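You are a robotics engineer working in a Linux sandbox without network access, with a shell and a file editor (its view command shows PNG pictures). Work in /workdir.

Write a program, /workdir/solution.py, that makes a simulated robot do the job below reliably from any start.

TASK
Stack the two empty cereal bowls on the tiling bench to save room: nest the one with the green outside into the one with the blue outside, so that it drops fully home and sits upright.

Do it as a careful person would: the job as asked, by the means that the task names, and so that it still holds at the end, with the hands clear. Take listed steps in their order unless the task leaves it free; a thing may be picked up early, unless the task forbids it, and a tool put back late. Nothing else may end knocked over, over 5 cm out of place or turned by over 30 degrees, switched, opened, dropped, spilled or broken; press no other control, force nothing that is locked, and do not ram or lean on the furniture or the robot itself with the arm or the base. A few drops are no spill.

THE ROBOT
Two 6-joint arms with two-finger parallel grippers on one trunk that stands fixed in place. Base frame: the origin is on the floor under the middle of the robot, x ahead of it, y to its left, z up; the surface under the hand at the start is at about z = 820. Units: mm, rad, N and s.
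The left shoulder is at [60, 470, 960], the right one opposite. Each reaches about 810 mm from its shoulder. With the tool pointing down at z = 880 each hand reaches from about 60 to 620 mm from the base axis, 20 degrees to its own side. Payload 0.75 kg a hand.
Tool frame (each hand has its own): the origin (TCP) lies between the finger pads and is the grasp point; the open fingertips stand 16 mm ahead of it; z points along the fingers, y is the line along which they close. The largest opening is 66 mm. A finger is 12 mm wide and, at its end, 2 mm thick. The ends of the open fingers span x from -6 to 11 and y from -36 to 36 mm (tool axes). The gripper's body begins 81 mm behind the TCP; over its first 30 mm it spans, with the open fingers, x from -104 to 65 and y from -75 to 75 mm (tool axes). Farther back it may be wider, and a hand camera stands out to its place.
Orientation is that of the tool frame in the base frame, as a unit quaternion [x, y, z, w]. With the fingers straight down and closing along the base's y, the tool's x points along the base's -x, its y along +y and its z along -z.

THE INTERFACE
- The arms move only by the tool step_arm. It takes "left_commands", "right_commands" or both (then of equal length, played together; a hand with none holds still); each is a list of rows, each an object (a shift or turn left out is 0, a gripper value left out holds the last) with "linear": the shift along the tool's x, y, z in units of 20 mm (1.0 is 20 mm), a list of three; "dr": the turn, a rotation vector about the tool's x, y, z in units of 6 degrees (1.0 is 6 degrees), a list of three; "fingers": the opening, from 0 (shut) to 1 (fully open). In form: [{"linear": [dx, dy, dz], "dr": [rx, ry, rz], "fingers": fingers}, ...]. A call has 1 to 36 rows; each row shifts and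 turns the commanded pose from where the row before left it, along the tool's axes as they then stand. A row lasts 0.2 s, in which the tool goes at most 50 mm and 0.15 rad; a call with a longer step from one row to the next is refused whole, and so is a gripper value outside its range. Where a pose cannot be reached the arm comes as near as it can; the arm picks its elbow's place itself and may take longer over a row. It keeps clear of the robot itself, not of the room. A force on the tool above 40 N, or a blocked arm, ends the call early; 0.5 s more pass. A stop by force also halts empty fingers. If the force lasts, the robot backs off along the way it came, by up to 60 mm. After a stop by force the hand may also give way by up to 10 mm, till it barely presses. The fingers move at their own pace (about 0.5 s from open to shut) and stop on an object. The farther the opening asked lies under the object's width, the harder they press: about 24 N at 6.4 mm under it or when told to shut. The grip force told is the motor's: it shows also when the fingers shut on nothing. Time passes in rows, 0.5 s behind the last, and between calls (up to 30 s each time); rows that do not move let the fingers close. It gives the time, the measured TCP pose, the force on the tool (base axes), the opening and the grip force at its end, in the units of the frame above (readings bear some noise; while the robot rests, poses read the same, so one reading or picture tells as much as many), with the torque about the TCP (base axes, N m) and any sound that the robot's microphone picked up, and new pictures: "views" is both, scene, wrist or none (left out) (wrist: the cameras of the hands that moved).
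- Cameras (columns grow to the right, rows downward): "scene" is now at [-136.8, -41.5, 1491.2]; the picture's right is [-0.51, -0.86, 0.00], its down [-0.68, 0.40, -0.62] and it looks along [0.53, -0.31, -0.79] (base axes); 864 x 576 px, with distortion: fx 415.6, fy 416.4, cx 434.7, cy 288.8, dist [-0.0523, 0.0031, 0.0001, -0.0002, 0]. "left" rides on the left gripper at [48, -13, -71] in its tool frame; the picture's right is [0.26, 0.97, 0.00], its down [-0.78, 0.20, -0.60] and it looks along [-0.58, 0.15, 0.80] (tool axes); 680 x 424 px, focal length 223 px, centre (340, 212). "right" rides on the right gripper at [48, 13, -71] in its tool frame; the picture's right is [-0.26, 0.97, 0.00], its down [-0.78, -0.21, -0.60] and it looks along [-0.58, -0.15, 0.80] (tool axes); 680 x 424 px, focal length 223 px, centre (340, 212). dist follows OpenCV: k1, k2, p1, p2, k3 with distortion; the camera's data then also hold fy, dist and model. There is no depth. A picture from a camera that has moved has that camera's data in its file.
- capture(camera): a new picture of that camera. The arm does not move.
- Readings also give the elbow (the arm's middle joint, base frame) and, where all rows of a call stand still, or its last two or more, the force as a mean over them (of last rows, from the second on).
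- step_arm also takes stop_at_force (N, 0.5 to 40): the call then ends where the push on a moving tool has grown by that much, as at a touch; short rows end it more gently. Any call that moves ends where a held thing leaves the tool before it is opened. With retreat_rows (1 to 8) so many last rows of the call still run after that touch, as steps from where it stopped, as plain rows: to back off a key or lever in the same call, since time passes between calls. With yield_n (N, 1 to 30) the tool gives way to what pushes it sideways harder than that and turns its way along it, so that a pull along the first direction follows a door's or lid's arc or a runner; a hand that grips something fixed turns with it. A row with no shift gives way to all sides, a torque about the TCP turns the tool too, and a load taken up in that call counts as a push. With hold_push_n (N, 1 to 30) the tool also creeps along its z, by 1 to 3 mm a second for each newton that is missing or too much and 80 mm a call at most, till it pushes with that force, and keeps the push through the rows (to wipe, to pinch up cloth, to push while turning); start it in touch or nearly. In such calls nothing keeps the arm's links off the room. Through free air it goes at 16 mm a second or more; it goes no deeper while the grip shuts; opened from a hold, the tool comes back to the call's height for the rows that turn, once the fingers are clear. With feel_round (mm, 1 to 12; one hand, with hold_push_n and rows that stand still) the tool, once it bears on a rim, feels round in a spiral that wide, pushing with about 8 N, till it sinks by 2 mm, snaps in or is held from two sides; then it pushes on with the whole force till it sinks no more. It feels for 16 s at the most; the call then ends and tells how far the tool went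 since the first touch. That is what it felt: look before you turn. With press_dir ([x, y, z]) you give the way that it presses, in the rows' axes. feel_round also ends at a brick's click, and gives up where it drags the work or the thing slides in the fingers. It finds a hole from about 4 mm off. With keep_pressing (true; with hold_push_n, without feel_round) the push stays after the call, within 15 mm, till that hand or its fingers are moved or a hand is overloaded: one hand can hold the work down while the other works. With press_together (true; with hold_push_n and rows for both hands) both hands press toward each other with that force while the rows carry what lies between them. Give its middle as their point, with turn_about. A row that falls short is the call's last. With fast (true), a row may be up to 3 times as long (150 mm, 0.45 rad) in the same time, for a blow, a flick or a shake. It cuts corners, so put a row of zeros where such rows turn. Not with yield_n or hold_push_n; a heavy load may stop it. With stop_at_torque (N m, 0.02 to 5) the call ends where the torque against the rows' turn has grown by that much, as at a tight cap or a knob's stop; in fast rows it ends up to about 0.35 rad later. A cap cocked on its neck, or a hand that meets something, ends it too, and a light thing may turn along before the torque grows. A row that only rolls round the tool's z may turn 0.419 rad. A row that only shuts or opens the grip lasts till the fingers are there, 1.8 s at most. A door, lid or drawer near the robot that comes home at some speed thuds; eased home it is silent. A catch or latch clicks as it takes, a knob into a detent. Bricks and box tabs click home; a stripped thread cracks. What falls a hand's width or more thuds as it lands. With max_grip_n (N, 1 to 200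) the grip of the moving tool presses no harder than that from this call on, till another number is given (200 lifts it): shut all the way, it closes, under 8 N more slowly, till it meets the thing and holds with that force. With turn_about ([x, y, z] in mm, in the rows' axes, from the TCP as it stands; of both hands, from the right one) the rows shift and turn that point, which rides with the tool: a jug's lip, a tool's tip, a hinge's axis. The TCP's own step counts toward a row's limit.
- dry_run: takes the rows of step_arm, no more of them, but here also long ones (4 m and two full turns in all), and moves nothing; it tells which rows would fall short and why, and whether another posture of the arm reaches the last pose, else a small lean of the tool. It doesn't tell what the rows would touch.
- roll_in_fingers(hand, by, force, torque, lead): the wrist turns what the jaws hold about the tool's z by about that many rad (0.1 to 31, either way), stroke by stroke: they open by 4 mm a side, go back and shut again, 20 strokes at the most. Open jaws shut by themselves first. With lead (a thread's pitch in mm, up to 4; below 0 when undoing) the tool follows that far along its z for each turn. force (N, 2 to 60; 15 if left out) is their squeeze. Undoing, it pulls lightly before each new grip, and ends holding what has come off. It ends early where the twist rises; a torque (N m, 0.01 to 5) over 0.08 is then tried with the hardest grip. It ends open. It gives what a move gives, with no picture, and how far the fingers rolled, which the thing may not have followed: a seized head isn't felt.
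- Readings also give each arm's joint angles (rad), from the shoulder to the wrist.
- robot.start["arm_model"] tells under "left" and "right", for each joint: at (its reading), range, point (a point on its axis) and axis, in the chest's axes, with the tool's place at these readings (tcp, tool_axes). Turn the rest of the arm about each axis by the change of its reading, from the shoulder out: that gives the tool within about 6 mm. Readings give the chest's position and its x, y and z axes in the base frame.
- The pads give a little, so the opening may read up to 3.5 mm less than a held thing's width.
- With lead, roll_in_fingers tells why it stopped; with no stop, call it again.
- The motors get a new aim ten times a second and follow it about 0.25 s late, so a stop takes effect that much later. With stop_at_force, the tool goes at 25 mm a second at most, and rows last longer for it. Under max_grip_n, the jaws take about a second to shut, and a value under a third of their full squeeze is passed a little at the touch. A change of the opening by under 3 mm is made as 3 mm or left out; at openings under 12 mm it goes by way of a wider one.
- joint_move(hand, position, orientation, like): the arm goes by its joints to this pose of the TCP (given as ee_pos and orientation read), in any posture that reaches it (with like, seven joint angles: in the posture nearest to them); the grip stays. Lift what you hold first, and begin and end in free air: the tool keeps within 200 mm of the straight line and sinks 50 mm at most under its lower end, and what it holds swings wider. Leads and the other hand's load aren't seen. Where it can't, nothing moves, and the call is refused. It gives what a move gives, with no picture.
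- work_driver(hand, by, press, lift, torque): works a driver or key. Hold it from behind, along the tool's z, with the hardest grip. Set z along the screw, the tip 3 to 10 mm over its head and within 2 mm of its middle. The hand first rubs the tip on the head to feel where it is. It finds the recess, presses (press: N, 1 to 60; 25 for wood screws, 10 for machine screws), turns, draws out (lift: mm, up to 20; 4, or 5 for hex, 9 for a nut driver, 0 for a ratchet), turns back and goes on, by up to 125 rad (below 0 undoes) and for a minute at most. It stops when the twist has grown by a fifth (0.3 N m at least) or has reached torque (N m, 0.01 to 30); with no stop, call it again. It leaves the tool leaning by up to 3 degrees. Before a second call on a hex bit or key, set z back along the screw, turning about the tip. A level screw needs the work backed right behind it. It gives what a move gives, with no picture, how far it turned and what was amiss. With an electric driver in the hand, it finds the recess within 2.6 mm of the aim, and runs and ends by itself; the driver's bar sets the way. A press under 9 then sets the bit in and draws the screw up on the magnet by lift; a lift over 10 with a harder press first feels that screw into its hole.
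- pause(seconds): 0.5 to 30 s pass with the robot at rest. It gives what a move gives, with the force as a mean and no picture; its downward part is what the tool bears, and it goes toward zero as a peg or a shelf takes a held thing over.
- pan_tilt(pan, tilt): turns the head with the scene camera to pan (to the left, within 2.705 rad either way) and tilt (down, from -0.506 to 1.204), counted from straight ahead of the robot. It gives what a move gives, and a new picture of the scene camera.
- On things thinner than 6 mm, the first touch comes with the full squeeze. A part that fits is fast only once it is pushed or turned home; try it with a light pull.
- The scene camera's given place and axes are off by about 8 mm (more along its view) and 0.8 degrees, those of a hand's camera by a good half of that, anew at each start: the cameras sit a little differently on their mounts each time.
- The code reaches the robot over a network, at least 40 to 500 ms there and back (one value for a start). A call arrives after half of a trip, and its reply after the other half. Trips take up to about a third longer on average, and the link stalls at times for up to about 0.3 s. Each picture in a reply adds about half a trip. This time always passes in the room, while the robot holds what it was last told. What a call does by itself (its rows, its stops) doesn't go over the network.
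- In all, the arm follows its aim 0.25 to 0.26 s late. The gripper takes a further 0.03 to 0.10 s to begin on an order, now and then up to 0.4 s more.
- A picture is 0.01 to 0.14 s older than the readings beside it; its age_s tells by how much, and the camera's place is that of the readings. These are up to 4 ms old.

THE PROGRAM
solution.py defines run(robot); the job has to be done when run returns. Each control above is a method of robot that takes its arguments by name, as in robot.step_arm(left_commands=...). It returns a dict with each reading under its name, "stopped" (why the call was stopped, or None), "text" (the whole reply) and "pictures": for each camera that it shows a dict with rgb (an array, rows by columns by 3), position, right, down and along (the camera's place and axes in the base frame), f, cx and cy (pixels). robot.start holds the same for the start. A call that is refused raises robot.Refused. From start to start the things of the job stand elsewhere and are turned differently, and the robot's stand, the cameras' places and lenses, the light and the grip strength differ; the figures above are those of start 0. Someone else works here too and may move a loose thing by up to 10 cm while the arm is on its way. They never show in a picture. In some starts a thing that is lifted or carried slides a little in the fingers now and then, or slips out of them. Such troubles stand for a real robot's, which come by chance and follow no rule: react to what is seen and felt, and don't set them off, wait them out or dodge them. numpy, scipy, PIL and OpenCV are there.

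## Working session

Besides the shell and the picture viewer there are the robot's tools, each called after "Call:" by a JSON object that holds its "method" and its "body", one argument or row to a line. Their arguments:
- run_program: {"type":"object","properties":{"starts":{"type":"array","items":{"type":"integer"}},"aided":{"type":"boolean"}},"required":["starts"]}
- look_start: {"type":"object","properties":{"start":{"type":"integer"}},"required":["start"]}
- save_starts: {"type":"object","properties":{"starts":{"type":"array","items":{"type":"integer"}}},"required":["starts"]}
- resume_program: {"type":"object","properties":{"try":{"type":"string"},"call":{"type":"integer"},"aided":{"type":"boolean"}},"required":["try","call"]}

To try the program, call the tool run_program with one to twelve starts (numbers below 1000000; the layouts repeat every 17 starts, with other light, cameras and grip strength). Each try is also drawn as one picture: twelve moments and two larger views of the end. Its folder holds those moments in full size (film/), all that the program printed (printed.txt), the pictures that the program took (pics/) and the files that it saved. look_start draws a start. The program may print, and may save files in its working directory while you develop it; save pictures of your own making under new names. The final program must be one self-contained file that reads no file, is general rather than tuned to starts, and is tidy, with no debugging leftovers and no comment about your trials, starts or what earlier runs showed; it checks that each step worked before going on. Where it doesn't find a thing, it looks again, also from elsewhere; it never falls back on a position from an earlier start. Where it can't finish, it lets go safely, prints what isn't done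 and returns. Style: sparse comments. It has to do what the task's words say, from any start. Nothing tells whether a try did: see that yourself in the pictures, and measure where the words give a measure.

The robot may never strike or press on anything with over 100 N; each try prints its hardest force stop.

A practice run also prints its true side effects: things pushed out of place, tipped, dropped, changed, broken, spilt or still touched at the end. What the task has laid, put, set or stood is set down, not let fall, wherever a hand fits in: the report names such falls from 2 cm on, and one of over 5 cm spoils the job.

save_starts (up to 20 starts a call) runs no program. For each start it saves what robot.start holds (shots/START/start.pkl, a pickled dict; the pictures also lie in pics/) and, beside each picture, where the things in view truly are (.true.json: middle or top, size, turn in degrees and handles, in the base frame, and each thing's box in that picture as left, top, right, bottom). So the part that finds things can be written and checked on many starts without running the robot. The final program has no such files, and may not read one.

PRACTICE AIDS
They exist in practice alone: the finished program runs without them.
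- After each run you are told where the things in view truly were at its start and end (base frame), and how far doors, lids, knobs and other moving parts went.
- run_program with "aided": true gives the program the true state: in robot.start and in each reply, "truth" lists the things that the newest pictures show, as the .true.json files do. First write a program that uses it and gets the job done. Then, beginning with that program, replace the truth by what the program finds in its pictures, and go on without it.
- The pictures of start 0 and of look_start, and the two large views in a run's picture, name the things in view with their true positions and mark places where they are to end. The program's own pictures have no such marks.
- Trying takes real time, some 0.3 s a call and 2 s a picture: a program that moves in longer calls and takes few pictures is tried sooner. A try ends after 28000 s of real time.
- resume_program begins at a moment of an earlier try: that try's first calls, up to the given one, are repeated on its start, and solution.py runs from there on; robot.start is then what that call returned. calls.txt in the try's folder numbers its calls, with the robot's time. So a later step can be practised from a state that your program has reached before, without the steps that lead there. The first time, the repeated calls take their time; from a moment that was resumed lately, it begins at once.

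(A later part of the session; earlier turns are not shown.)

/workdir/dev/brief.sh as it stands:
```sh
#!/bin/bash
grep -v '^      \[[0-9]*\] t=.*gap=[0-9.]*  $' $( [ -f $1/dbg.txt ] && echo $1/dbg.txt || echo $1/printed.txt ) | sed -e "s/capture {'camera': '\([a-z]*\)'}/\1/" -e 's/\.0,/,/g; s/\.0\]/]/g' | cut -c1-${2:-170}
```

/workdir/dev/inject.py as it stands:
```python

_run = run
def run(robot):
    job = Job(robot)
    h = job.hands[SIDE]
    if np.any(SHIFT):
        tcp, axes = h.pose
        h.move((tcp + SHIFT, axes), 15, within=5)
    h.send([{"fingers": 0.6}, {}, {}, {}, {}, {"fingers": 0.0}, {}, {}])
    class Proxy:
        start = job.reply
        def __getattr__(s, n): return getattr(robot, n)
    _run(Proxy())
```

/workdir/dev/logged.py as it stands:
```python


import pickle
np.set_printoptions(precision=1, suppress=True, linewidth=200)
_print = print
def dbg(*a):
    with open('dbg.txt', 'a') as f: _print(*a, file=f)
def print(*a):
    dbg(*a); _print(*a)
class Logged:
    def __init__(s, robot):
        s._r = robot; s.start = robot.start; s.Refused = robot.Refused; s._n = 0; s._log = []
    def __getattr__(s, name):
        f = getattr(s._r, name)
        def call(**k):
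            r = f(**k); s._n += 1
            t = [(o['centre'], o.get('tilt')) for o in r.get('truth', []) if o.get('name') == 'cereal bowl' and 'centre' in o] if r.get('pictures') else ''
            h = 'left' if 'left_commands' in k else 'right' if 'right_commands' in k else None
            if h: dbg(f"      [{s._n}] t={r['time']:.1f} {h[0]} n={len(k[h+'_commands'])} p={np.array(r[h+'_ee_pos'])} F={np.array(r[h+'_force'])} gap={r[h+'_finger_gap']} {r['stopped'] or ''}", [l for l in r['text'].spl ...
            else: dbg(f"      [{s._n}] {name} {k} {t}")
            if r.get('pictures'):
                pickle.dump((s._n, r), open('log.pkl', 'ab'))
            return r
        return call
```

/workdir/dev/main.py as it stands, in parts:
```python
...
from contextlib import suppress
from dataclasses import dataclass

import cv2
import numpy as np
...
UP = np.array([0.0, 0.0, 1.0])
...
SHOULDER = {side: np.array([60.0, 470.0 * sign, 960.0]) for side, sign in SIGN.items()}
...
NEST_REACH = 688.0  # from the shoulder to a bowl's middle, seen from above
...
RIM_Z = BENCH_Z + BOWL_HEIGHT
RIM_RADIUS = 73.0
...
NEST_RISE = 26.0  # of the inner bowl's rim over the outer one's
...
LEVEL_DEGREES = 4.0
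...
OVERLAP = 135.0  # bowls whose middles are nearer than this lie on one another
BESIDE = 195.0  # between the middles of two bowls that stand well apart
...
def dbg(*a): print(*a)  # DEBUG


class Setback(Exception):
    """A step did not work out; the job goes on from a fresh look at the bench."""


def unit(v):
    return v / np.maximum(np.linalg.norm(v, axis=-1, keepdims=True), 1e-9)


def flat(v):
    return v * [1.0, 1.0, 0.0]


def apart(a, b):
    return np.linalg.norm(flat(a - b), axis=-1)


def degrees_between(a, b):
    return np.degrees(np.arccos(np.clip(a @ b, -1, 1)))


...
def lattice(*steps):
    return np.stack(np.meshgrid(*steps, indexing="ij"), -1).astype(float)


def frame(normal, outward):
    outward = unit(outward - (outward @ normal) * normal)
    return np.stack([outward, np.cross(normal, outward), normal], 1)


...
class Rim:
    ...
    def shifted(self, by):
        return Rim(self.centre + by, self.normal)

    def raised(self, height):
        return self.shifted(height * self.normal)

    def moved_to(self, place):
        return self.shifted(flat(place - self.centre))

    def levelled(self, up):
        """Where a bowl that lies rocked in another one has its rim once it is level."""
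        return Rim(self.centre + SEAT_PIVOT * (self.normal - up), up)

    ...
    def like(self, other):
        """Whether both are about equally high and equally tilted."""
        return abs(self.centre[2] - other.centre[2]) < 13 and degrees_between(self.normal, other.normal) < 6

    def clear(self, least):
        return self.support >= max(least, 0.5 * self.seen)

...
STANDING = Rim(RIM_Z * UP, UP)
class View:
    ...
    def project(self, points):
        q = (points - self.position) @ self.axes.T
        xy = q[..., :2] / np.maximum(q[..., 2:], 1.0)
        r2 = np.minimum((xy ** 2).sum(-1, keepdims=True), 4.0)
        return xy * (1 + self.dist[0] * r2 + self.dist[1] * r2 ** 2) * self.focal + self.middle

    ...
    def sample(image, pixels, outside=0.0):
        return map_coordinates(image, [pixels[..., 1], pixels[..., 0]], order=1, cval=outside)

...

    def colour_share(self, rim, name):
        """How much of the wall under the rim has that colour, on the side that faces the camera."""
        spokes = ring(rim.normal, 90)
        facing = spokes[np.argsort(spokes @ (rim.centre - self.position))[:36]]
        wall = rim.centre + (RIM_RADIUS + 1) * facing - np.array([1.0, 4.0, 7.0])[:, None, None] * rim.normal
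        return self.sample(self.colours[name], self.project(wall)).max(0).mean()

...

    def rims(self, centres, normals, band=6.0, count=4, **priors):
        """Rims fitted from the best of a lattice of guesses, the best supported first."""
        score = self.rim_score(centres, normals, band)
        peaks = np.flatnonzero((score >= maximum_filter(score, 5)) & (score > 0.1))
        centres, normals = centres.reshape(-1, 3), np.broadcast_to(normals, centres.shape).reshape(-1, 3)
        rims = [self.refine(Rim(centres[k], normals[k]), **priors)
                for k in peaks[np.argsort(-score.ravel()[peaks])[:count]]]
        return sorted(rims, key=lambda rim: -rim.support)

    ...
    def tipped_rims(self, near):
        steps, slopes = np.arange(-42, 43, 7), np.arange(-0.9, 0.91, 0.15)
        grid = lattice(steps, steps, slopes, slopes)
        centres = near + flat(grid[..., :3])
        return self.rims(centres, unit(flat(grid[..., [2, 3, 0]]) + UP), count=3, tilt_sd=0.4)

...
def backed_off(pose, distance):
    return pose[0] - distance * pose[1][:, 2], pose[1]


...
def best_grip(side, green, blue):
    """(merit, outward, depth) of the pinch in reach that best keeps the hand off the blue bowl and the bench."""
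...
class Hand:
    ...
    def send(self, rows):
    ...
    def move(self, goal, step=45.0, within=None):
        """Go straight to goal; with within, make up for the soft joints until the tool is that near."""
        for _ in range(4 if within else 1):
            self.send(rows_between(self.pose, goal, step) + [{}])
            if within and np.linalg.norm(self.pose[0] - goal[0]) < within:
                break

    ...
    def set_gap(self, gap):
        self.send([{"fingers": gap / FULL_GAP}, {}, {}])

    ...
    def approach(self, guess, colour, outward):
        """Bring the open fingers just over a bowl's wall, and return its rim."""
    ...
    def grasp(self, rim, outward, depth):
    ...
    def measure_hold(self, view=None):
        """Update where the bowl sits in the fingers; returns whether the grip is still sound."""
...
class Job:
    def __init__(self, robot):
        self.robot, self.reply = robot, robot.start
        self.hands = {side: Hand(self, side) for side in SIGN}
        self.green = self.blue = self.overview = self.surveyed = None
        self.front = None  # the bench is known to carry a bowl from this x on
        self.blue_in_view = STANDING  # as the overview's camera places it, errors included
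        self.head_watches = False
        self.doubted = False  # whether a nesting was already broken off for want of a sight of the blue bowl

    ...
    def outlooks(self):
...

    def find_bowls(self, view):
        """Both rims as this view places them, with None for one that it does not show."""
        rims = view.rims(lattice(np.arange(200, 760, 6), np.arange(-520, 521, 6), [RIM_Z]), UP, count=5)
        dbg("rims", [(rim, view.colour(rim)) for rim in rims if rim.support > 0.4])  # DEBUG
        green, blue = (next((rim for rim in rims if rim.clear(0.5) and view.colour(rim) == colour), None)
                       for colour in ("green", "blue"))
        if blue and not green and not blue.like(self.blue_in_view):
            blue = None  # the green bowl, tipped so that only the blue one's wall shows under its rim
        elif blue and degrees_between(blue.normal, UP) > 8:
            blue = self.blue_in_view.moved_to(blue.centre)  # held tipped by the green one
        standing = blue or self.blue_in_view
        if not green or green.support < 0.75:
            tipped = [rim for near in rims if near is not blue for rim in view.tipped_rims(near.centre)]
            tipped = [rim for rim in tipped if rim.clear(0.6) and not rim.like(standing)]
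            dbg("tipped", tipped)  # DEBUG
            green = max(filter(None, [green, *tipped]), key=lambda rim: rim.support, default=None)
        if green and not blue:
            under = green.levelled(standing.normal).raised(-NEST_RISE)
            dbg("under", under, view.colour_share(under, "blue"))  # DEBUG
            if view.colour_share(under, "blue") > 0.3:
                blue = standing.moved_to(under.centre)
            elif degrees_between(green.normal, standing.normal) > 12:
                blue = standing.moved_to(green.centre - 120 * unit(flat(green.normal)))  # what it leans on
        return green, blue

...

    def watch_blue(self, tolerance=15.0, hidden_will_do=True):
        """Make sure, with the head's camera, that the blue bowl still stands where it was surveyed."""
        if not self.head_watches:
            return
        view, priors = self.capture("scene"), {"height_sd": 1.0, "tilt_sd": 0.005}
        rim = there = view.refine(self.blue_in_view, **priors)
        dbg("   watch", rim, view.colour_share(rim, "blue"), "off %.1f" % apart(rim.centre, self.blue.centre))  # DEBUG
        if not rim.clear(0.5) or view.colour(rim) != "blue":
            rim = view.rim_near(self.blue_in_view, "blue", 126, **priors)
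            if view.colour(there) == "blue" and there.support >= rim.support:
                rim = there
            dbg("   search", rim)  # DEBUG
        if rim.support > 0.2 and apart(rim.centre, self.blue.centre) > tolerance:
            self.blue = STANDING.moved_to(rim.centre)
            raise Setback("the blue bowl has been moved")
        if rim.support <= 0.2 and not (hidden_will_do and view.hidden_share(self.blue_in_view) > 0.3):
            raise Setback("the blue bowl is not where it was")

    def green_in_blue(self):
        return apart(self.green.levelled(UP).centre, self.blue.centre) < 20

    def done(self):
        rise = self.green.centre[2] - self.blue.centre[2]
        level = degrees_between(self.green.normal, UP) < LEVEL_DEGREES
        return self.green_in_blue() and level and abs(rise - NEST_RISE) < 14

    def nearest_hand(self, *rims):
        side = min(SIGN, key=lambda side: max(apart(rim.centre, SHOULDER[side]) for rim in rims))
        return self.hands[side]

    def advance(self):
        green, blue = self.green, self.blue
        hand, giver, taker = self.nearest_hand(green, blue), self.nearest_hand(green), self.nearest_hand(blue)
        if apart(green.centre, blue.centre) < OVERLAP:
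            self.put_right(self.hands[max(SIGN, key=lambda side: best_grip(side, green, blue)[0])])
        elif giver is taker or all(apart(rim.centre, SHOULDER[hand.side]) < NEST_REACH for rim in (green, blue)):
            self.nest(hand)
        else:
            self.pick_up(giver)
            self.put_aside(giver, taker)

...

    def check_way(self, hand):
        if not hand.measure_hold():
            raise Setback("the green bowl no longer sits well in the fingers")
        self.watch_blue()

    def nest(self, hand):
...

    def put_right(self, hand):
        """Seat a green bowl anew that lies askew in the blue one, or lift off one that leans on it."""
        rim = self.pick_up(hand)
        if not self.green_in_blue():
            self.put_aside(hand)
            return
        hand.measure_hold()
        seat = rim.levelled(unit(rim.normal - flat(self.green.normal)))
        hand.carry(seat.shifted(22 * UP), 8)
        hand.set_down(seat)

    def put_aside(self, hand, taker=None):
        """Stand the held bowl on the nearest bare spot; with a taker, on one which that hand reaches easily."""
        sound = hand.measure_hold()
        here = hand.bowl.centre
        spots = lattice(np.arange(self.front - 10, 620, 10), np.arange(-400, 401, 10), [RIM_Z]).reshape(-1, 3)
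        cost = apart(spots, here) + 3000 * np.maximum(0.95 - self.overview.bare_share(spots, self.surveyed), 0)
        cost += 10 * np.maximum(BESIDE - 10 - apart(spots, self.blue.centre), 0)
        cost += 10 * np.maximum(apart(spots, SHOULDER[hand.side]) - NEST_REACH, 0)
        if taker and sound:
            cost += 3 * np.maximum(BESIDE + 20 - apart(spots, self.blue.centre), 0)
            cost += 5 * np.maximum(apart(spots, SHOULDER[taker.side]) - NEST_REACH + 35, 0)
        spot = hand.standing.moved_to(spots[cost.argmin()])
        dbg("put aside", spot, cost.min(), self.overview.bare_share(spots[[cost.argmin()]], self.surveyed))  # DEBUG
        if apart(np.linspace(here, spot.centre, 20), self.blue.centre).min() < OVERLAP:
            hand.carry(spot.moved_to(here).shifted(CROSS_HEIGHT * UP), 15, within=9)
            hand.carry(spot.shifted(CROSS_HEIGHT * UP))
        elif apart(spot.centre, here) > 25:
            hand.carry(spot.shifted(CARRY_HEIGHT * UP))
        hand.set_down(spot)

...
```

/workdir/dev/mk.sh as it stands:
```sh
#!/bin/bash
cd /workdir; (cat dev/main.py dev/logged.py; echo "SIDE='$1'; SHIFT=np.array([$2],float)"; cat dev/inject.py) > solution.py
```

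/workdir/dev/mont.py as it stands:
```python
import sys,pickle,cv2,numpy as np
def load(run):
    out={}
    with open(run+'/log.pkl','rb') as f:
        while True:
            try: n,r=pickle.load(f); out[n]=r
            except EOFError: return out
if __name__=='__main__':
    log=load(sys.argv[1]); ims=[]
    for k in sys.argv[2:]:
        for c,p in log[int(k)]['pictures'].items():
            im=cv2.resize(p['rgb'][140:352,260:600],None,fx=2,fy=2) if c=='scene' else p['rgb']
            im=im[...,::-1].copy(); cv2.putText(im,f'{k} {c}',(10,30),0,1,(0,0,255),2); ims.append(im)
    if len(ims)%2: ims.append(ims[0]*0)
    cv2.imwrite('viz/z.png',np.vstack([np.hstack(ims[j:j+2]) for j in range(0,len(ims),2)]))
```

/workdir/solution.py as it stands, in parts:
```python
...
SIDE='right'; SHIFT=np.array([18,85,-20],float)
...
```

Call:
{"method": "resume_program", "body": {
  "try": "010_start22",
  "call": 31,
  "aided": true
}}

```text
start 22: the program ran to its end; ended at 204 s after 77 calls; force stops 0; side effects: none; picture: runs/015_start22/film.png
truly, at the start (base frame, mm): cereal bowl middle [434.0, -157.0, 854.0], turned -156.0 degrees; cereal bowl top [448.0, 83.0, 828.0], turned 65.0 degrees; cereal bowl middle [448.0, 83.0, 854.0], turned 65.0 degrees; carpenter pencil middle [590.0, -309.0, 824.0], turned -96.0 degrees; tile cutter scoring handle middle [675.0, -490.0, 1051.0], slid to -0.0 (shut 0.0, open 4.0); tile cutter carriage middle [675.0, -490.0, 960.0], slid to 0.0 (shut 0.0, open 205.0); grout sponge middle [620.0, -25.0, 840.0]; contour gauge finger 20 middle [644.0, 111.0, 830.0], slid to -0.0 (shut -36.0, open 36.0); contour gauge finger 19 middle [645.0, 117.0, 830.0], slid to -0.0 (shut -36.0, open 36.0); contour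 gauge finger 18 middle [645.0, 123.0, 830.0], slid to -0.0 (shut -36.0, open 36.0); contour gauge finger 17 middle [646.0, 130.0, 830.0], slid to -0.0 (shut -36.0, open 36.0); contour gauge finger 16 middle [646.0, 136.0, 830.0], slid to -0.0 (shut -36.0, open 36.0); contour gauge finger 15 middle [647.0, 142.0, 830.0], slid to -0.0 (shut -36.0, open 36.0); contour gauge finger 14 middle [648.0, 148.0, 830.0], slid to -0.0 (shut -36.0, open 36.0); contour gauge finger 13 middle [648.0, 154.0, 830.0], slid to -0.0 (shut -36.0, open 36.0); contour gauge finger 12 middle [649.0, 160.0, 830.0], slid to -0.0 (shut -36.0, open 36.0)
truly, at the end (base frame, mm): cereal bowl middle [448.0, 80.0, 879.0], turned -136.0 degrees; cereal bowl top [449.0, 82.0, 828.0], turned 63.0 degrees; tile cutter scoring handle middle [675.0, -490.0, 1051.0], slid to -0.0 (shut 0.0, open 4.0); tile cutter carriage middle [675.0, -490.0, 960.0], slid to 0.0 (shut 0.0, open 205.0); carpenter pencil middle [590.0, -309.0, 824.0], turned -96.0 degrees; rubbing stone middle [620.0, 350.0, 832.0], turned -170.0 degrees; cereal bowl middle [449.0, 82.0, 854.0], turned 63.0 degrees
truly, parts that move: tile cutter scoring handle slides from 0 (shut) to 4 (open) mm: -0 at the start, -0 to -0 on the way, -0 at the end; tile cutter carriage slides from 0 (shut) to 205 (open) mm: 0 at the start, 0 to 0 on the way, 0 at the end; contour gauge finger 20 slides from -36 (shut) to 36 (open) mm: -0 at the start, -0 to -0 on the way, -0 at the end; contour gauge finger 19 slides from -36 (shut) to 36 (open) mm: -0 at the start, -0 to -0 on the way, -0 at the end; contour gauge finger 18 slides from -36 (shut) to 36 (open) mm: -0 at the start, -0 to -0 on the way, -0 at the end; contour gauge finger 17 slides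 from -36 (shut) to 36 (open) mm: -0 at the start, -0 to -0 on the way, -0 at the end; contour gauge finger 16 slides from -36 (shut) to 36 (open) mm: -0 at the start, -0 to -0 on the way, -0 at the end; contour gauge finger 15 slides from -36 (shut) to 36 (open) mm: -0 at the start, -0 to -0 on the way, -0 at the end
Setback: the green bowl no longer sits well in the fingers.
Setback: the green bowl slipped out of the fingers.
Done: the green bowl sits level and fully home in the blue one.
```

```bash
cd /workdir; cat > dev/b2.sh <<'EOF'
#!/bin/bash
bash /workdir/dev/brief.sh $1 170 | grep -vE '^rims|watch|search|miss|^grasp|above|scene|^under|approach blue|approach green 85|mount' | awk '/^      \[[0-9]+\] (left|right)/{t=$0; sub(/^ +/,"",t); sub(/(left|right) /,"",t); next} /^hold/{ if (h++ % '${2:-3}') next} /^pick/{h=0} {print $0 (t&&/^hold|^approach/? "  T:" t : ""); t=""}' | sed 's/ sup=0.00\/1.00//g' | cut -c1-160
EOF
bash dev/b2.sh runs/015_start22 2 | head -40
```

```text
      [3] pan_tilt {'pan': 0, 'tilt': 0.85} [([366, -400, 1062], 8), ([449, 82, 854], 0)]
tipped []
      [4] pan_tilt {'pan': 0.4, 'tilt': 0.95} [([365, -400, 1060], 8), ([449, 82, 854], 0)]
tipped []
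      [5] pan_tilt {'pan': -0.4, 'tilt': 0.95} [([364, -400, 1060], 8), ([449, 82, 854], 0)]
tipped []
      [6] pan_tilt {'pan': 0, 'tilt': 1.15} [([363, -400, 1060], 8), ([449, 82, 854], 0)]
tipped []
tipped []
      [10] t=94.5 r n=3 p=[ 288.6 -411.8 1099.5] F=[ 3.3  2.7 -0.3] gap=65.7  ['heard: thud']
tipped []
      [14] pan_tilt {'pan': 0, 'tilt': 0.85} [([366, -429, 854], 0), ([449, 82, 854], 0)]
survey <[ 365.7 -427.6  896. ] n=[ 0.3 -0.2]> <[448.4  77.6 888. ] n=[0. 0.]>
pick right [-1.  -0.1  0. ] 19.0
approach green 36.0 <[ 365.7 -431.3  886.4] n=[ 0.6 -1.4] sup=0.85/0.89>  T:[23] [([366, -429, 854], 0), ([449, 82, 854], 0)]
hold <[ 361.9 -429.   897.6] n=[11.7  0.4] sup=0.72/0.79> depth 10.8 swing 9.6  T:[31] [([355, -428, 865], 11), ([449, 82, 854], 0)]
Setback: the green bowl no longer sits well in the fingers.
put aside <[ 365.7 -400.   886.4] n=[ 0.6 -1.4]> 29.178415389252756 [1.]
      [33] t=136.7 r n=5 p=[ 295.5 -417.1  939.1] F=[-0.3 -0.2 -0.5] gap=0.0 stopped in row 5 (right hand): the held thing left the tool; the commanded pose is 
Setback: the green bowl slipped out of the fingers.
      [36] pan_tilt {'pan': 0, 'tilt': 0.85} [([347, -410, 854], 0), ([449, 82, 854], 0)]
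survey <[ 347.7 -409.9  895. ] n=[ 0.2 -0.5]> <[449.6  77.5 888. ] n=[0. 0.]>
pick right [-1.  -0.2  0. ] 19.0
approach green 36.0 <[ 346.3 -412.4  886.4] n=[ 0.7 -1.4] sup=0.86/0.90>  T:[46] [([347, -410, 854], 0), ([449, 82, 854], 0)]
hold <[ 342.5 -412.8  918.7] n=[3.3 0.2] sup=0.63/0.71> depth 19.9 swing 1.4  T:[54] [([340, -411, 886], 3), ([449, 82, 854], 0)]
hold <[452.2  76.3 970.5] n=[2.8 0.5] sup=0.67/0.68> depth 20.4 swing 2.4  T:[61] [([448, 81, 937], 1), ([449, 82, 854], 0)]
   below <[449.9  76.6 888.1] n=[ 2.4 -0.1] sup=0.37/0.78> blue [ 0.4  1.1 -0.5]
hold <[453.3  76.1 923.1] n=[ 2.2 -0.1] sup=0.65/0.67> depth 20.0 swing 2.3  T:[65] [([449, 82, 890], 1), ([449, 82, 854], 0)]
hold <[453.1  75.5 914.5] n=[ 2.3 -0.1] sup=0.66/0.67> depth 19.9 swing 2.3  T:[69] [([449, 81, 881], 1), ([449, 82, 854], 0)]
      [75] pan_tilt {'pan': 0, 'tilt': 0.85} [([448, 80, 879], 0), ([449, 82, 854], 0)]
survey <[446.8  76.  914.6] n=[-0.1 -0.7]> <[447.4  74.7 888. ] n=[0. 0.]>
Done: the green bowl sits level and fully home in the blue one.
```

```bash
cd /workdir; python3 - <<'EOF'
s=open('dev/main.py').read()
def rep(a,b):
    global s
    assert s.count(a)==1,(s.count(a),a)
    s=s.replace(a,b)
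rep("np.arange(-400, 401, 10), [RIM_Z]","np.arange(-520, 521, 10), [RIM_Z]")
rep("elif apart(spot.centre, here) > 25:","elif apart(spot.centre, here) > 50:")
open('dev/main.py','w').write(s)
s=open('dev/inject.py').read()
rep("""    h.send([{"fingers": 0.6}, {}, {}, {}, {}, {"fingers": 0.0}, {}, {}])
""","""    h.set_gap(20)
    h.move(backed_off(h.pose, 50), 25)
    h.set_gap(0)
""")
open('dev/inject.py','w').write(s)
EOF
bash dev/mk.sh right 18,85,-20
```

```text
(no output)
```

Call:
{"method": "resume_program", "body": {
  "try": "010_start22",
  "call": 31,
  "aided": true
}}

```text
start 22: the program ran to its end; ended at 182 s after 75 calls; force stops 0; side effects: cereal bowl tipped; cereal bowl was pushed out of place; picture: runs/016_start22/film.png
truly, at the start (base frame, mm): cereal bowl middle [434.0, -157.0, 854.0], turned -156.0 degrees; cereal bowl top [448.0, 83.0, 828.0], turned 65.0 degrees; cereal bowl middle [448.0, 83.0, 854.0], turned 65.0 degrees; carpenter pencil middle [590.0, -309.0, 824.0], turned -96.0 degrees; tile cutter scoring handle middle [675.0, -490.0, 1051.0], slid to -0.0 (shut 0.0, open 4.0); tile cutter carriage middle [675.0, -490.0, 960.0], slid to 0.0 (shut 0.0, open 205.0); grout sponge middle [620.0, -25.0, 840.0]; contour gauge finger 20 middle [644.0, 111.0, 830.0], slid to -0.0 (shut -36.0, open 36.0); contour gauge finger 19 middle [645.0, 117.0, 830.0], slid to -0.0 (shut -36.0, open 36.0); contour gauge finger 18 middle [645.0, 123.0, 830.0], slid to -0.0 (shut -36.0, open 36.0); contour gauge finger 17 middle [646.0, 130.0, 830.0], slid to -0.0 (shut -36.0, open 36.0); contour gauge finger 16 middle [646.0, 136.0, 830.0], slid to -0.0 (shut -36.0, open 36.0); contour gauge finger 15 middle [647.0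, 142.0, 830.0], slid to -0.0 (shut -36.0, open 36.0); contour gauge finger 14 middle [648.0, 148.0, 830.0], slid to -0.0 (shut -36.0, open 36.0); contour gauge finger 13 middle [648.0, 154.0, 830.0], slid to -0.0 (shut -36.0, open 36.0); contour gauge finger 12 middle [649.0, 160.0, 830.0], slid to -0.0 (shut -36.0, open 36.0)
truly, at the end (base frame, mm): cereal bowl middle [423.0, 5.0, 877.0], turned 170.0 degrees; cereal bowl top [450.0, 70.0, 851.0], turned 56.0 degrees; tile cutter scoring handle middle [675.0, -490.0, 1051.0], slid to -0.0 (shut 0.0, open 4.0); tile cutter carriage middle [675.0, -490.0, 960.0], slid to 0.0 (shut 0.0, open 205.0); carpenter pencil middle [590.0, -309.0, 824.0], turned -96.0 degrees; rubbing stone middle [620.0, 350.0, 832.0], turned -170.0 degrees
truly, parts that move: tile cutter scoring handle slides from 0 (shut) to 4 (open) mm: -0 at the start, -0 to -0 on the way, -0 at the end; tile cutter carriage slides from 0 (shut) to 205 (open) mm: 0 at the start, 0 to 0 on the way, 0 at the end; contour gauge finger 20 slides from -36 (shut) to 36 (open) mm: -0 at the start, -0 to -0 on the way, -0 at the end; contour gauge finger 19 slides from -36 (shut) to 36 (open) mm: -0 at the start, -0 to -0 on the way, -0 at the end; contour gauge finger 18 slides from -36 (shut) to 36 (open) mm: -0 at the start, -0 to -0 on the way, -0 at the end; contour gauge finger 17 slides from -36 (shut) to 36 (open) mm: -0 at the start, -0 to -0 on the way, -0 at the end; contour gauge finger 16 slides from -36 (shut) to 36 (open) mm: -0 at the start, -0 to -0 on the way, -0 at the end; contour gauge finger 15 slides from -36 (shut) to 36 (open) mm: -0 at the start, -0 to -0 on the way, -0 at the end
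Setback: the green bowl is not where it was.
Setback: the green bowl is not where it was.
Setback: the green bowl is not where it was.
Done: the green bowl sits level and fully home in the blue one.
```

```bash
cd /workdir; bash dev/b2.sh runs/016_start22 2 | head -40
```

```text
      [2] pan_tilt {'pan': 0, 'tilt': 0.85} [([429, 0, 877], 4)]
survey <[425.7  -3.7 911.5] n=[-5.3 -0.1]> <[422.2  -3.8 888. ] n=[0. 0.]>
pick left [0.1 1.  0. ] 19.0
Setback: the green bowl is not where it was.
      [6] pan_tilt {'pan': 0, 'tilt': 0.85} [([429, 0, 877], 4)]
survey <[425.9  -3.7 911.2] n=[-5.4 -0.1]> <[422.3  -3.8 888. ] n=[0. 0.]>
pick left [0.1 1.  0. ] 19.0
Setback: the green bowl is not where it was.
      [10] pan_tilt {'pan': 0, 'tilt': 0.85} [([429, 0, 877], 4)]
survey <[425.9  -3.7 911.1] n=[-5.4 -0.1]> <[422.4  -3.8 888. ] n=[0. 0.]>
pick left [0.1 1.  0. ] 19.0
Setback: the green bowl is not where it was.
      [14] pan_tilt {'pan': 0, 'tilt': 0.85} [([429, 0, 877], 4), ([439, 48, 868], 48)]
survey <[425.5  -3.7 911.5] n=[-5.4  0.1]> <[421.9  -3.6 888. ] n=[0. 0.]>
pick right [ 0.1 -1.   0. ] 19.0
approach green 36.0 <[432.2  -3.5 917.6] n=[-1.7 -1.1] sup=0.46/0.75>  T:[19] [([429, 0, 877], 4), ([439, 48, 868], 48)]
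hold <[438.   -3.5 935.3] n=[3.7 1.4] sup=0.57/0.60> depth 17.4 swing 3.4  T:[26] [([433, -2, 897], 3), ([450, 63, 867], 32)]
hold <[428.9  -2.4 935. ] n=[ 3.2 -1.8] sup=0.64/0.66> depth 16.6 swing 3.0  T:[31] [([425, 4, 900], 2), ([450, 66, 866], 29)]
hold <[428.4  -4.9 924.6] n=[ 4.1 -1.2] sup=0.64/0.65> depth 16.5 swing 3.1  T:[35] [([424, 1, 890], 2), ([446, 59, 868], 38)]
      [43] pan_tilt {'pan': 0, 'tilt': 0.85} [([424, 2, 877], 4)]
survey <[428.4   0.9 908.4] n=[1.  5.2]> <[429.1   4.4 888. ] n=[0. 0.]>
pick right [-0.6 -0.8  0. ] 19.0
approach green 36.0 <[427.4  -1.8 911.8] n=[4.6 3. ] sup=0.67/0.82>  T:[48] [([424, 2, 877], 4), ([443, 52, 868], 48)]
hold <[431.6  -9.5 928.5] n=[9.2 3.6] sup=0.68/0.68> depth 20.6 swing 3.1  T:[55] [([425, -6, 893], 8), ([447, 60, 868], 37)]
hold <[428.8   1.6 918.9] n=[ 3.8 -1.9] sup=0.66/0.68> depth 13.3 swing 1.8  T:[60] [([424, 8, 884], 2), ([445, 56, 868], 42)]
hold <[429.6   1.3 916.1] n=[ 3.3 -2.1] sup=0.66/0.68> depth 12.7 swing 1.7  T:[64] [([425, 8, 882], 2), ([445, 54, 868], 44)]
      [71] pan_tilt {'pan': 0, 'tilt': 0.85} [([423, 5, 877], 4)]
survey <[430.1   1.6 906.1] n=[1.8 1. ]> <[431.3   2.3 888. ] n=[0. 0.]>
Done: the green bowl sits level and fully home in the blue one.
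```

```bash
cd /workdir; grep -E '^under|approach green' runs/016_start22/dbg.txt | cut -c1-120 | head -20; python3 dev/mont.py runs/016_start22 2 4 19 71
```

```text
under <[422.2  -3.8 885.3] n=[0. 0.] sup=0.00/1.00> 0.33333334
approach green 85.0 <[  0.   0. 888.] n=[0. 0.] sup=0.00/1.00>
under <[422.3  -3.8 885. ] n=[0. 0.] sup=0.00/1.00> 0.33333334
approach green 85.0 <[  0.   0. 888.] n=[0. 0.] sup=0.00/1.00>
under <[422.4  -3.8 884.9] n=[0. 0.] sup=0.00/1.00> 0.33333334
approach green 85.0 <[  0.   0. 888.] n=[0. 0.] sup=0.00/1.00>
under <[421.9  -3.6 885.3] n=[0. 0.] sup=0.00/1.00> 0.3339878
approach green 85.0 <[428.1  -2.5 915.7] n=[-2.7 -2.4] sup=0.78/0.78>
approach green 36.0 <[432.2  -3.5 917.6] n=[-1.7 -1.1] sup=0.46/0.75>
under <[429.1   4.4 882.2] n=[0. 0.] sup=0.00/1.00> 0.3041899
approach green 85.0 <[426.4  -1.8 911.5] n=[4.3 2.8] sup=0.78/0.85>
approach green 36.0 <[427.4  -1.8 911.8] n=[4.6 3. ] sup=0.67/0.82>
under <[431.3   2.3 880.1] n=[0. 0.] sup=0.00/1.00> 0.30392668
```

View /workdir/viz/z.png

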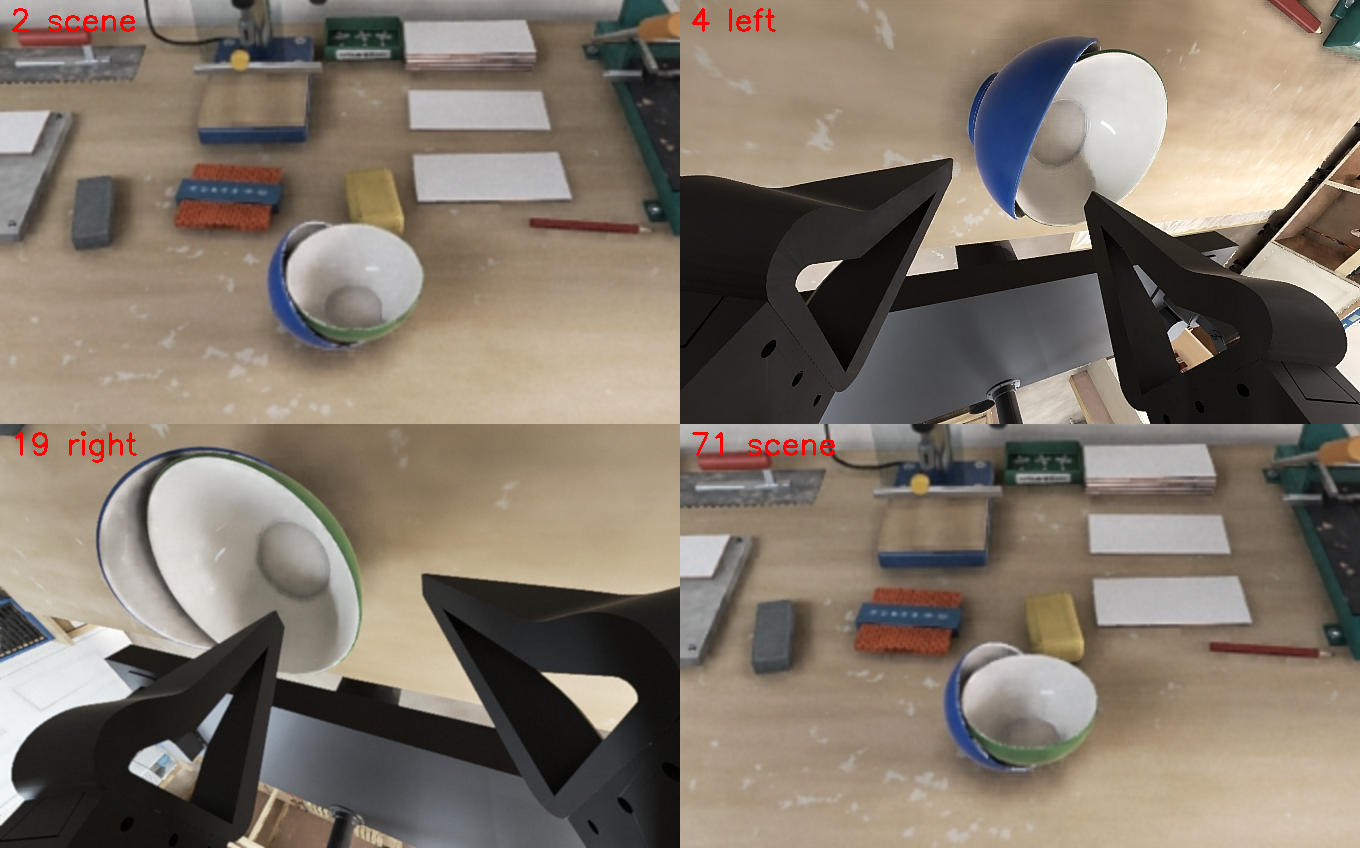

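```bash
cd /workdir; cat > dev/nestcheck.py <<'EOF'
import sys,glob,pickle,numpy as np
sys.path.insert(0,'dev')
from mont import load
ns={}; exec(open('dev/main.py').read(),ns); globals().update({k:v for k,v in ns.items() if k not in('load',)})
for d in sorted(glob.glob('runs/00[78]*')+glob.glob('runs/01[0-6]*')):
    try: log=load(d)
    except Exception as e: continue
    n=max(k for k,r in log.items() if 'scene' in r['pictures'])
    v=View(log[n]['pictures']['scene'])
    rims=v.rims(lattice(np.arange(200,760,6),np.arange(-520,521,6),[RIM_Z]),UP,count=3)
    g=rims[0]
    out=[]
    for rise in (26,):
        u=g.raised(-rise)
        out.append('%.2f'%v.colour_share(u,'blue'))
    print(d[5:],'sup %.2f green %.2f blue@rim %.2f under'%(g.support,v.colour_share(g,'green'),v.colour_share(g,'blue')),out)
EOF
python3 dev/nestcheck.py
```

```text
007_start0 sup 0.91 green 0.69 blue@rim 0.00 under ['0.55']
007_start2 sup 0.85 green 0.62 blue@rim 0.00 under ['0.69']
007_start3 sup 0.85 green 0.73 blue@rim 0.00 under ['0.71']
008_start1 sup 0.90 green 0.51 blue@rim 0.00 under ['0.70']
008_start12 sup 0.94 green 0.69 blue@rim 0.00 under ['0.61']
008_start4 sup 0.87 green 0.72 blue@rim 0.00 under ['0.62']
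008_start7 sup 0.88 green 0.73 blue@rim 0.00 under ['0.67']
010_start22 sup 0.93 green 0.58 blue@rim 0.00 under ['0.58']
010_start23 sup 0.91 green 0.73 blue@rim 0.00 under ['0.64']
010_start25 sup 0.93 green 0.69 blue@rim 0.00 under ['0.69']
010_start26 sup 0.93 green 0.68 blue@rim 0.00 under ['0.69']
010_start27 sup 0.89 green 0.64 blue@rim 0.00 under ['0.50']
011_start28 sup 0.89 green 0.61 blue@rim 0.00 under ['0.65']
011_start30 sup 0.90 green 0.75 blue@rim 0.00 under ['0.67']
011_start31 sup 0.93 green 0.54 blue@rim 0.00 under ['0.55']
011_start32 sup 0.98 green 0.80 blue@rim 0.00 under ['0.69']
011_start33 sup 0.97 green 0.74 blue@rim 0.00 under ['0.58']
012_start22 sup 0.97 green 0.56 blue@rim 0.00 under ['0.00']
013_start22 sup 0.93 green 0.62 blue@rim 0.00 under ['0.58']
014_start22 sup 0.88 green 0.59 blue@rim 0.00 under ['0.60']
015_start22 sup 0.94 green 0.62 blue@rim 0.00 under ['0.60']
016_start22 sup 0.96 green 0.63 blue@rim 0.02 under ['0.31']
```

```bash
cd /workdir; python3 - <<'EOF'
s=open('dev/main.py').read()
def rep(a,b):
    global s
    assert s.count(a)==1,(s.count(a),a)
    s=s.replace(a,b)
old=s[s.index("    def colour_share(self"):s.index("    def rims(self")]
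rep(old,'''    def colour_shares(self, rim, name):
        """How much of the wall under the rim has that colour, on either flank of the side that faces the camera."""
        turns = np.radians(np.linspace(-70, 70, 36))
        facing = np.stack([np.cos(turns), np.sin(turns), 0 * turns], 1) @ frame(rim.normal, self.position - rim.centre).T
        wall = rim.centre + (RIM_RADIUS + 1) * facing - np.array([1.0, 4.0, 7.0])[:, None, None] * rim.normal
        return self.sample(self.colours[name], self.project(wall)).max(0).reshape(2, -1).mean(1)

    def colour(self, rim):
        shares = {name: self.colour_shares(rim, name).mean() for name in self.colours}
        name = max(shares, key=shares.get)
        return name if shares[name] > 0.15 else None

''')
s=s.replace('view.colour_share(rim, "blue")','view.colour_shares(rim, "blue")')
old=s[s.index("    def find_bowls(self"):s.index("    def watch_blue")]
rep(old,'''    def find_rims(self, view):
        """The green rim and the standing blue one as this view places them, with None for one not shown."""
        rims = view.rims(lattice(np.arange(200, 760, 6), np.arange(-520, 521, 6), [RIM_Z]), UP, count=5)
        dbg("rims", [(rim, view.colour(rim)) for rim in rims if rim.support > 0.4])  # DEBUG
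        green, blue = (next((rim for rim in rims if rim.clear(0.5) and view.colour(rim) == colour), None)
                       for colour in ("green", "blue"))
        if blue and (degrees_between(blue.normal, UP) > 8 or not (green or blue.like(self.blue_in_view))):
            blue = None  # it is tipped, or it is the green bowl's rim with the blue one's wall under it
        if not green or green.support < 0.75:
            tipped = [rim for near in rims if near is not blue for rim in view.tipped_rims(near.centre)]
            tipped = [rim for rim in tipped if rim.clear(0.6) and not rim.like(blue or self.blue_in_view)]
            dbg("tipped", tipped)  # DEBUG
            green = max(filter(None, [green, *tipped]), key=lambda rim: rim.support, default=None)
        return green, blue

    def make_out(self, view, green, blue):
        """How the green bowl lies toward the blue one, and where that one stands, even if its rim is hidden."""
        standing = blue or self.blue_in_view
        under = green.levelled(standing.normal).raised(-NEST_RISE)
        dbg("under", under, view.colour_shares(under, "blue"))  # DEBUG
        if view.colour_shares(under, "blue").min() > 0.25:
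            return Lie.INSIDE, blue or standing.moved_to(under.centre)
        if blue:
            return Lie.TANGLED if apart(green.centre, blue.centre) < OVERLAP else Lie.APART, blue
        if self.blue and apart(green.centre, self.blue.centre) < BESIDE - 25:
            return Lie.TANGLED, standing.moved_to(self.blue.centre)
        return None, None

    def survey(self):
        """Look from one place after another until a view shows both bowls; returns whether one did."""
        for view, from_head in self.outlooks():
            green, blue = self.find_rims(view)
            self.lie, blue = self.make_out(view, green, blue) if green else (None, None)
            if self.lie:
                self.overview, self.surveyed, self.head_watches = view, (green, blue), from_head
                if from_head:
                    self.blue_in_view = blue
                self.front = self.front or min(green.centre[0], blue.centre[0])
                self.green = Rim(green.centre + (RIM_Z - blue.centre[2]) * UP, unit(green.normal - flat(blue.normal)))
                self.blue = STANDING.moved_to(blue.centre)
                dbg("survey", self.lie, self.green, self.blue)  # DEBUG
                return True
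        return False

''')
old=s[s.index("    def green_in_blue(self"):s.index("    def nearest_hand")]
rep(old,'''    def done(self):
        level = degrees_between(self.green.normal, UP) < LEVEL_DEGREES
        home = abs(self.green.centre[2] - self.blue.centre[2] - NEST_RISE) < 14
        return self.lie is Lie.INSIDE and level and home and self.overview.colour(self.surveyed[0]) == "green"

''')
old=s[s.index("    def advance(self):"):s.index("    def check_way")]
rep(old,'''    def best_pinch(self, hand):
        tipped_up = 50 * UP if self.lie is Lie.TANGLED else 0 * UP
        return best_grip(hand.side, self.green, self.blue.shifted(tipped_up))

    def advance(self):
        green, blue = self.green, self.blue
        hand, giver, taker = self.nearest_hand(green, blue), self.nearest_hand(green), self.nearest_hand(blue)
        if self.lie is not Lie.APART:
            self.put_right(max(self.hands.values(), key=lambda hand: self.best_pinch(hand)[0]))
        elif giver is taker or all(apart(rim.centre, SHOULDER[hand.side]) < NEST_REACH for rim in (green, blue)):
            self.nest(hand)
        else:
            self.pick_up(giver)
            self.put_aside(giver, taker)

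    def pick_up(self, hand):
        _, outward, depth = self.best_pinch(hand)
        dbg("pick", hand.side, outward, depth)  # DEBUG
        rim = hand.approach(self.green, "green", outward)
        if self.lie is Lie.APART:
            self.watch_blue()
        rim = hand.grasp(rim, outward, depth)
        hand.rise(45, 10)
        return rim

''')
old=s[s.index("    def put_right(self"):s.index("        hand.measure_hold()\n        seat = rim.levelled")]
rep(old,'''    def put_right(self, hand):
        """Seat anew a green bowl that lies askew in the blue one; if that failed or they are tangled, lift it off."""
        rim = self.pick_up(hand)
        self.reseated = self.lie is Lie.INSIDE and not self.reseated
        if not self.reseated:
            self.put_aside(hand)
            return
''')
rep("        self.green = self.blue = self.overview = self.surveyed = None\n","        self.green = self.blue = self.lie = self.overview = self.surveyed = None\n")
rep("        self.head_watches = False\n","        self.head_watches = self.reseated = False\n")
rep("from dataclasses import dataclass\n","from dataclasses import dataclass\nfrom enum import Enum\n")
rep("class Setback(Exception):",'''Lie = Enum("Lie", "APART INSIDE TANGLED")


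class Setback(Exception):''')
open('dev/main.py','w').write(s)

open('dev/inject.py','w').write('''
_run = run
def run(robot):
    job = Job(robot)
    h = job.hands[SIDE]
    if np.any(SHIFT):
        tcp, axes = h.pose
        h.move((tcp + SHIFT, axes), 15, within=5)
    h.set_gap(20)
    h.move(backed_off(h.pose, 50), 25)
    h.set_gap(0)
    class Proxy:
        start = job.reply
        def __getattr__(s, n): return getattr(robot, n)
    init = Job.__init__
    def seeded(s, r):
        init(s, r)
        s.blue_in_view, s.front = KNOWN[SIDE]
        s.blue = STANDING.moved_to(s.blue_in_view.centre)
    Job.__init__ = seeded
    _run(Proxy())
KNOWN = {"right": (Rim(np.array([448.4, 78.1, 886.5]), unit(np.array([-.03, .024, 1]))), 430),
         "left": (Rim(np.array([501.4, 90., 886.9]), unit(np.array([-.044, -.019, 1]))), 383)}
''')
s=open('dev/nestcheck.py').read()
s=s.replace("out.append('%.2f'%v.colour_share(u,'blue'))","out.append(np.round(v.colour_shares(u,'blue'),2))").replace("v.colour_share(g,'green'),v.colour_share(g,'blue')","v.colour_shares(g,'green').mean(),v.colour_shares(g,'blue').mean()")
open('dev/nestcheck.py','w').write(s)
EOF
grep -n "colour_share(\|green_in_blue" dev/main.py; python3 dev/nestcheck.py | sed 's/, dtype=float32//; s/array//'; bash dev/mk.sh right 18,85,-20
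```

```text
007_start0 sup 0.91 green 0.70 blue@rim 0.00 under [([0.55, 0.58])]
007_start2 sup 0.85 green 0.61 blue@rim 0.00 under [([0.69, 0.68])]
007_start3 sup 0.85 green 0.73 blue@rim 0.00 under [([0.63, 0.78])]
008_start1 sup 0.90 green 0.50 blue@rim 0.00 under [([0.64, 0.77])]
008_start12 sup 0.94 green 0.69 blue@rim 0.00 under [([0.6 , 0.64])]
008_start4 sup 0.87 green 0.73 blue@rim 0.00 under [([0.57, 0.68])]
008_start7 sup 0.88 green 0.73 blue@rim 0.00 under [([0.55, 0.79])]
010_start22 sup 0.93 green 0.57 blue@rim 0.00 under [([0.61, 0.54])]
010_start23 sup 0.91 green 0.74 blue@rim 0.00 under [([0.47, 0.76])]
010_start25 sup 0.93 green 0.70 blue@rim 0.00 under [([0.57, 0.76])]
010_start26 sup 0.93 green 0.70 blue@rim 0.00 under [([0.74, 0.63])]
010_start27 sup 0.89 green 0.64 blue@rim 0.00 under [([0.5 , 0.51])]
011_start28 sup 0.89 green 0.63 blue@rim 0.00 under [([0.68, 0.6 ])]
011_start30 sup 0.90 green 0.76 blue@rim 0.00 under [([0.65, 0.71])]
011_start31 sup 0.93 green 0.58 blue@rim 0.00 under [([0.55, 0.55])]
011_start32 sup 0.98 green 0.80 blue@rim 0.00 under [([0.69, 0.69])]
011_start33 sup 0.97 green 0.74 blue@rim 0.00 under [([0.53, 0.63])]
012_start22 sup 0.97 green 0.56 blue@rim 0.00 under [([0., 0.])]
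013_start22 sup 0.93 green 0.63 blue@rim 0.00 under [([0.65, 0.53])]
014_start22 sup 0.88 green 0.59 blue@rim 0.00 under [([0.69, 0.49])]
015_start22 sup 0.94 green 0.61 blue@rim 0.00 under [([0.69, 0.53])]
016_start22 sup 0.96 green 0.62 blue@rim 0.02 under [([0.61, 0.  ])]
```

Call:
{"method": "resume_program", "body": {
  "try": "010_start22",
  "call": 31,
  "aided": true
}}

```text
start 22: the program ran to its end; ended at 160 s after 71 calls; force stops 0; side effects: none; picture: runs/017_start22/film.png
truly, at the start (base frame, mm): cereal bowl middle [434.0, -157.0, 854.0], turned -156.0 degrees; cereal bowl top [448.0, 83.0, 828.0], turned 65.0 degrees; cereal bowl middle [448.0, 83.0, 854.0], turned 65.0 degrees; carpenter pencil middle [590.0, -309.0, 824.0], turned -96.0 degrees; tile cutter scoring handle middle [675.0, -490.0, 1051.0], slid to -0.0 (shut 0.0, open 4.0); tile cutter carriage middle [675.0, -490.0, 960.0], slid to 0.0 (shut 0.0, open 205.0); grout sponge middle [620.0, -25.0, 840.0]; contour gauge finger 20 middle [644.0, 111.0, 830.0], slid to -0.0 (shut -36.0, open 36.0); contour gauge finger 19 middle [645.0, 117.0, 830.0], slid to -0.0 (shut -36.0, open 36.0); contour gauge finger 18 middle [645.0, 123.0, 830.0], slid to -0.0 (shut -36.0, open 36.0); contour gauge finger 17 middle [646.0, 130.0, 830.0], slid to -0.0 (shut -36.0, open 36.0); contour gauge finger 16 middle [646.0, 136.0, 830.0], slid to -0.0 (shut -36.0, open 36.0); contour gauge finger 15 middle [647.0, 142.0, 830.0], slid to -0.0 (shut -36.0, open 36.0); contour gauge finger 14 middle [648.0, 148.0, 830.0], slid to -0.0 (shut -36.0, open 36.0); contour gauge finger 13 middle [648.0, 154.0, 830.0], slid to -0.0 (shut -36.0, open 36.0); contour gauge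 finger 12 middle [649.0, 160.0, 830.0], slid to -0.0 (shut -36.0, open 36.0)
truly, at the end (base frame, mm): cereal bowl middle [446.0, 82.0, 879.0], turned -138.0 degrees; cereal bowl top [447.0, 83.0, 828.0], turned 66.0 degrees; tile cutter scoring handle middle [675.0, -490.0, 1051.0], slid to -0.0 (shut 0.0, open 4.0); tile cutter carriage middle [675.0, -490.0, 960.0], slid to 0.0 (shut 0.0, open 205.0); carpenter pencil middle [590.0, -309.0, 824.0], turned -96.0 degrees; rubbing stone middle [620.0, 350.0, 832.0], turned -170.0 degrees; cereal bowl middle [447.0, 83.0, 854.0], turned 66.0 degrees
truly, parts that move: tile cutter scoring handle slides from 0 (shut) to 4 (open) mm: -0 at the start, -0 to -0 on the way, -0 at the end; tile cutter carriage slides from 0 (shut) to 205 (open) mm: 0 at the start, 0 to 0 on the way, 0 at the end; contour gauge finger 20 slides from -36 (shut) to 36 (open) mm: -0 at the start, -0 to -0 on the way, -0 at the end; contour gauge finger 19 slides from -36 (shut) to 36 (open) mm: -0 at the start, -0 to -0 on the way, -0 at the end; contour gauge finger 18 slides from -36 (shut) to 36 (open) mm: -0 at the start, -0 to -0 on the way, -0 at the end; contour gauge finger 17 slides from -36 (shut) to 36 (open) mm: -0 at the start, -0 to -0 on the way, -0 at the end; contour gauge finger 16 slides from -36 (shut) to 36 (open) mm: -0 at the start, -0 to -0 on the way, -0 at the end; contour gauge finger 15 slides from -36 (shut) to 36 (open) mm: -0 at the start, -0 to -0 on the way, -0 at the end
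Done: the green bowl sits level and fully home in the blue one.
```

```bash
cd /workdir; bash dev/b2.sh runs/017_start22 3 | head -30
```

```text
      [2] pan_tilt {'pan': 0, 'tilt': 0.85} [([429, 0, 877], 4)]
survey Lie.TANGLED <[426.1  -3.8 912.5] n=[-3.6 -1.5]> <[448.4  78.1 888. ] n=[0. 0.]>
pick right [-0.6 -0.8  0. ] 19.0
approach green 36.0 <[429.2  -6.6 910. ] n=[-3.  -1.9] sup=0.76/0.89>  T:[7] [([429, 0, 877], 4), ([439, 48, 868], 48)]
hold <[430.5 -10.1 923.6] n=[-0.3  0.9] sup=0.64/0.65> depth 19.3 swing 0.8  T:[14] [([428, -4, 890], 2), ([441, 56, 868], 38)]
put aside <[ 430. -110.  888.] n=[0. 0.]> 99.93991961523818 [1.]
hold <[ 430.8 -110.6  889.9] n=[0.  0.2] sup=0.67/0.68> depth 19.7 swing 1.8  T:[22] [([429, -104, 856], 2), ([447, 83, 854], 0)]
      [30] pan_tilt {'pan': 0, 'tilt': 0.85} [([429, -104, 854], 0), ([447, 83, 854], 0)]
survey Lie.APART <[ 423.6 -106.3  896.1] n=[ 0.8 -1.4]> <[447.4  78.5 888. ] n=[0. 0.]>
pick right [-0.7 -0.7  0. ] 19.0
approach green 36.0 <[ 430.9 -109.9  887.2] n=[ 1.2 -0.9] sup=0.84/0.90>  T:[40] [([429, -104, 854], 0), ([447, 83, 854], 0)]
hold <[ 430.3 -111.8  907.8] n=[3.8 1.3] sup=0.67/0.67> depth 20.2 swing 0.7  T:[49] [([427, -107, 874], 3), ([447, 83, 854], 0)]
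   below <[448.   77.8 889.1] n=[ 2.4 -0.1] sup=0.33/0.82> blue [0.6 1.4 0. ]
hold <[451.2  77.9 930.9] n=[2.5 0.5] sup=0.66/0.68> depth 17.0 swing 2.7  T:[59] [([448, 83, 897], 1), ([447, 83, 854], 0)]
      [67] pan_tilt {'pan': 0, 'tilt': 0.85} [([446, 82, 879], 0), ([447, 83, 854], 0)]
survey Lie.INSIDE <[446.6  78.  911.7] n=[-0.2 -0.5]> <[447.2  77.1 888. ] n=[0. 0.]>
Done: the green bowl sits level and fully home in the blue one.
```

```bash
cd /workdir; bash dev/mk.sh left 0,0,0
```

```text
(no output)
```

Call:
{"method": "resume_program", "body": {
  "try": "010_start25",
  "call": 50,
  "aided": true
}}

```text
start 25: the program ran to its end; ended at 240 s after 116 calls; force stops 0; side effects: none; picture: runs/018_start25/film.png
truly, at the start (base frame, mm): cereal bowl middle [388.0, -212.0, 854.0], turned -90.0 degrees; cereal bowl top [500.0, 86.0, 828.0], turned -44.0 degrees; cereal bowl middle [500.0, 86.0, 854.0], turned -44.0 degrees; carpenter pencil middle [640.0, -359.0, 824.0], turned -96.0 degrees
truly, at the end (base frame, mm): cereal bowl middle [510.0, 95.0, 879.0], turned -54.0 degrees
truly, parts that move: contour gauge finger 20 slides from -36 (shut) to 36 (open) mm: -0 at the start, -0 to -0 on the way, -0 at the end; contour gauge finger 19 slides from -36 (shut) to 36 (open) mm: -0 at the start, -0 to -0 on the way, -0 at the end; contour gauge finger 18 slides from -36 (shut) to 36 (open) mm: -0 at the start, -0 to -0 on the way, -0 at the end; contour gauge finger 17 slides from -36 (shut) to 36 (open) mm: -0 at the start, -0 to -0 on the way, -0 at the end; contour gauge finger 16 slides from -36 (shut) to 36 (open) mm: -0 at the start, -0 to -0 on the way, -0 at the end; contour gauge finger 15 slides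 from -36 (shut) to 36 (open) mm: -0 at the start, -0 to -0 on the way, -0 at the end; contour gauge finger 8 slides from -36 (shut) to 36 (open) mm: -0 at the start, -0 to -0 on the way, -0 at the end; contour gauge finger 9 slides from -36 (shut) to 36 (open) mm: -0 at the start, -0 to -0 on the way, -0 at the end
Setback: the blue bowl has been moved.
Setback: the green bowl slipped out of the fingers.
Done: the green bowl sits level and fully home in the blue one.
```

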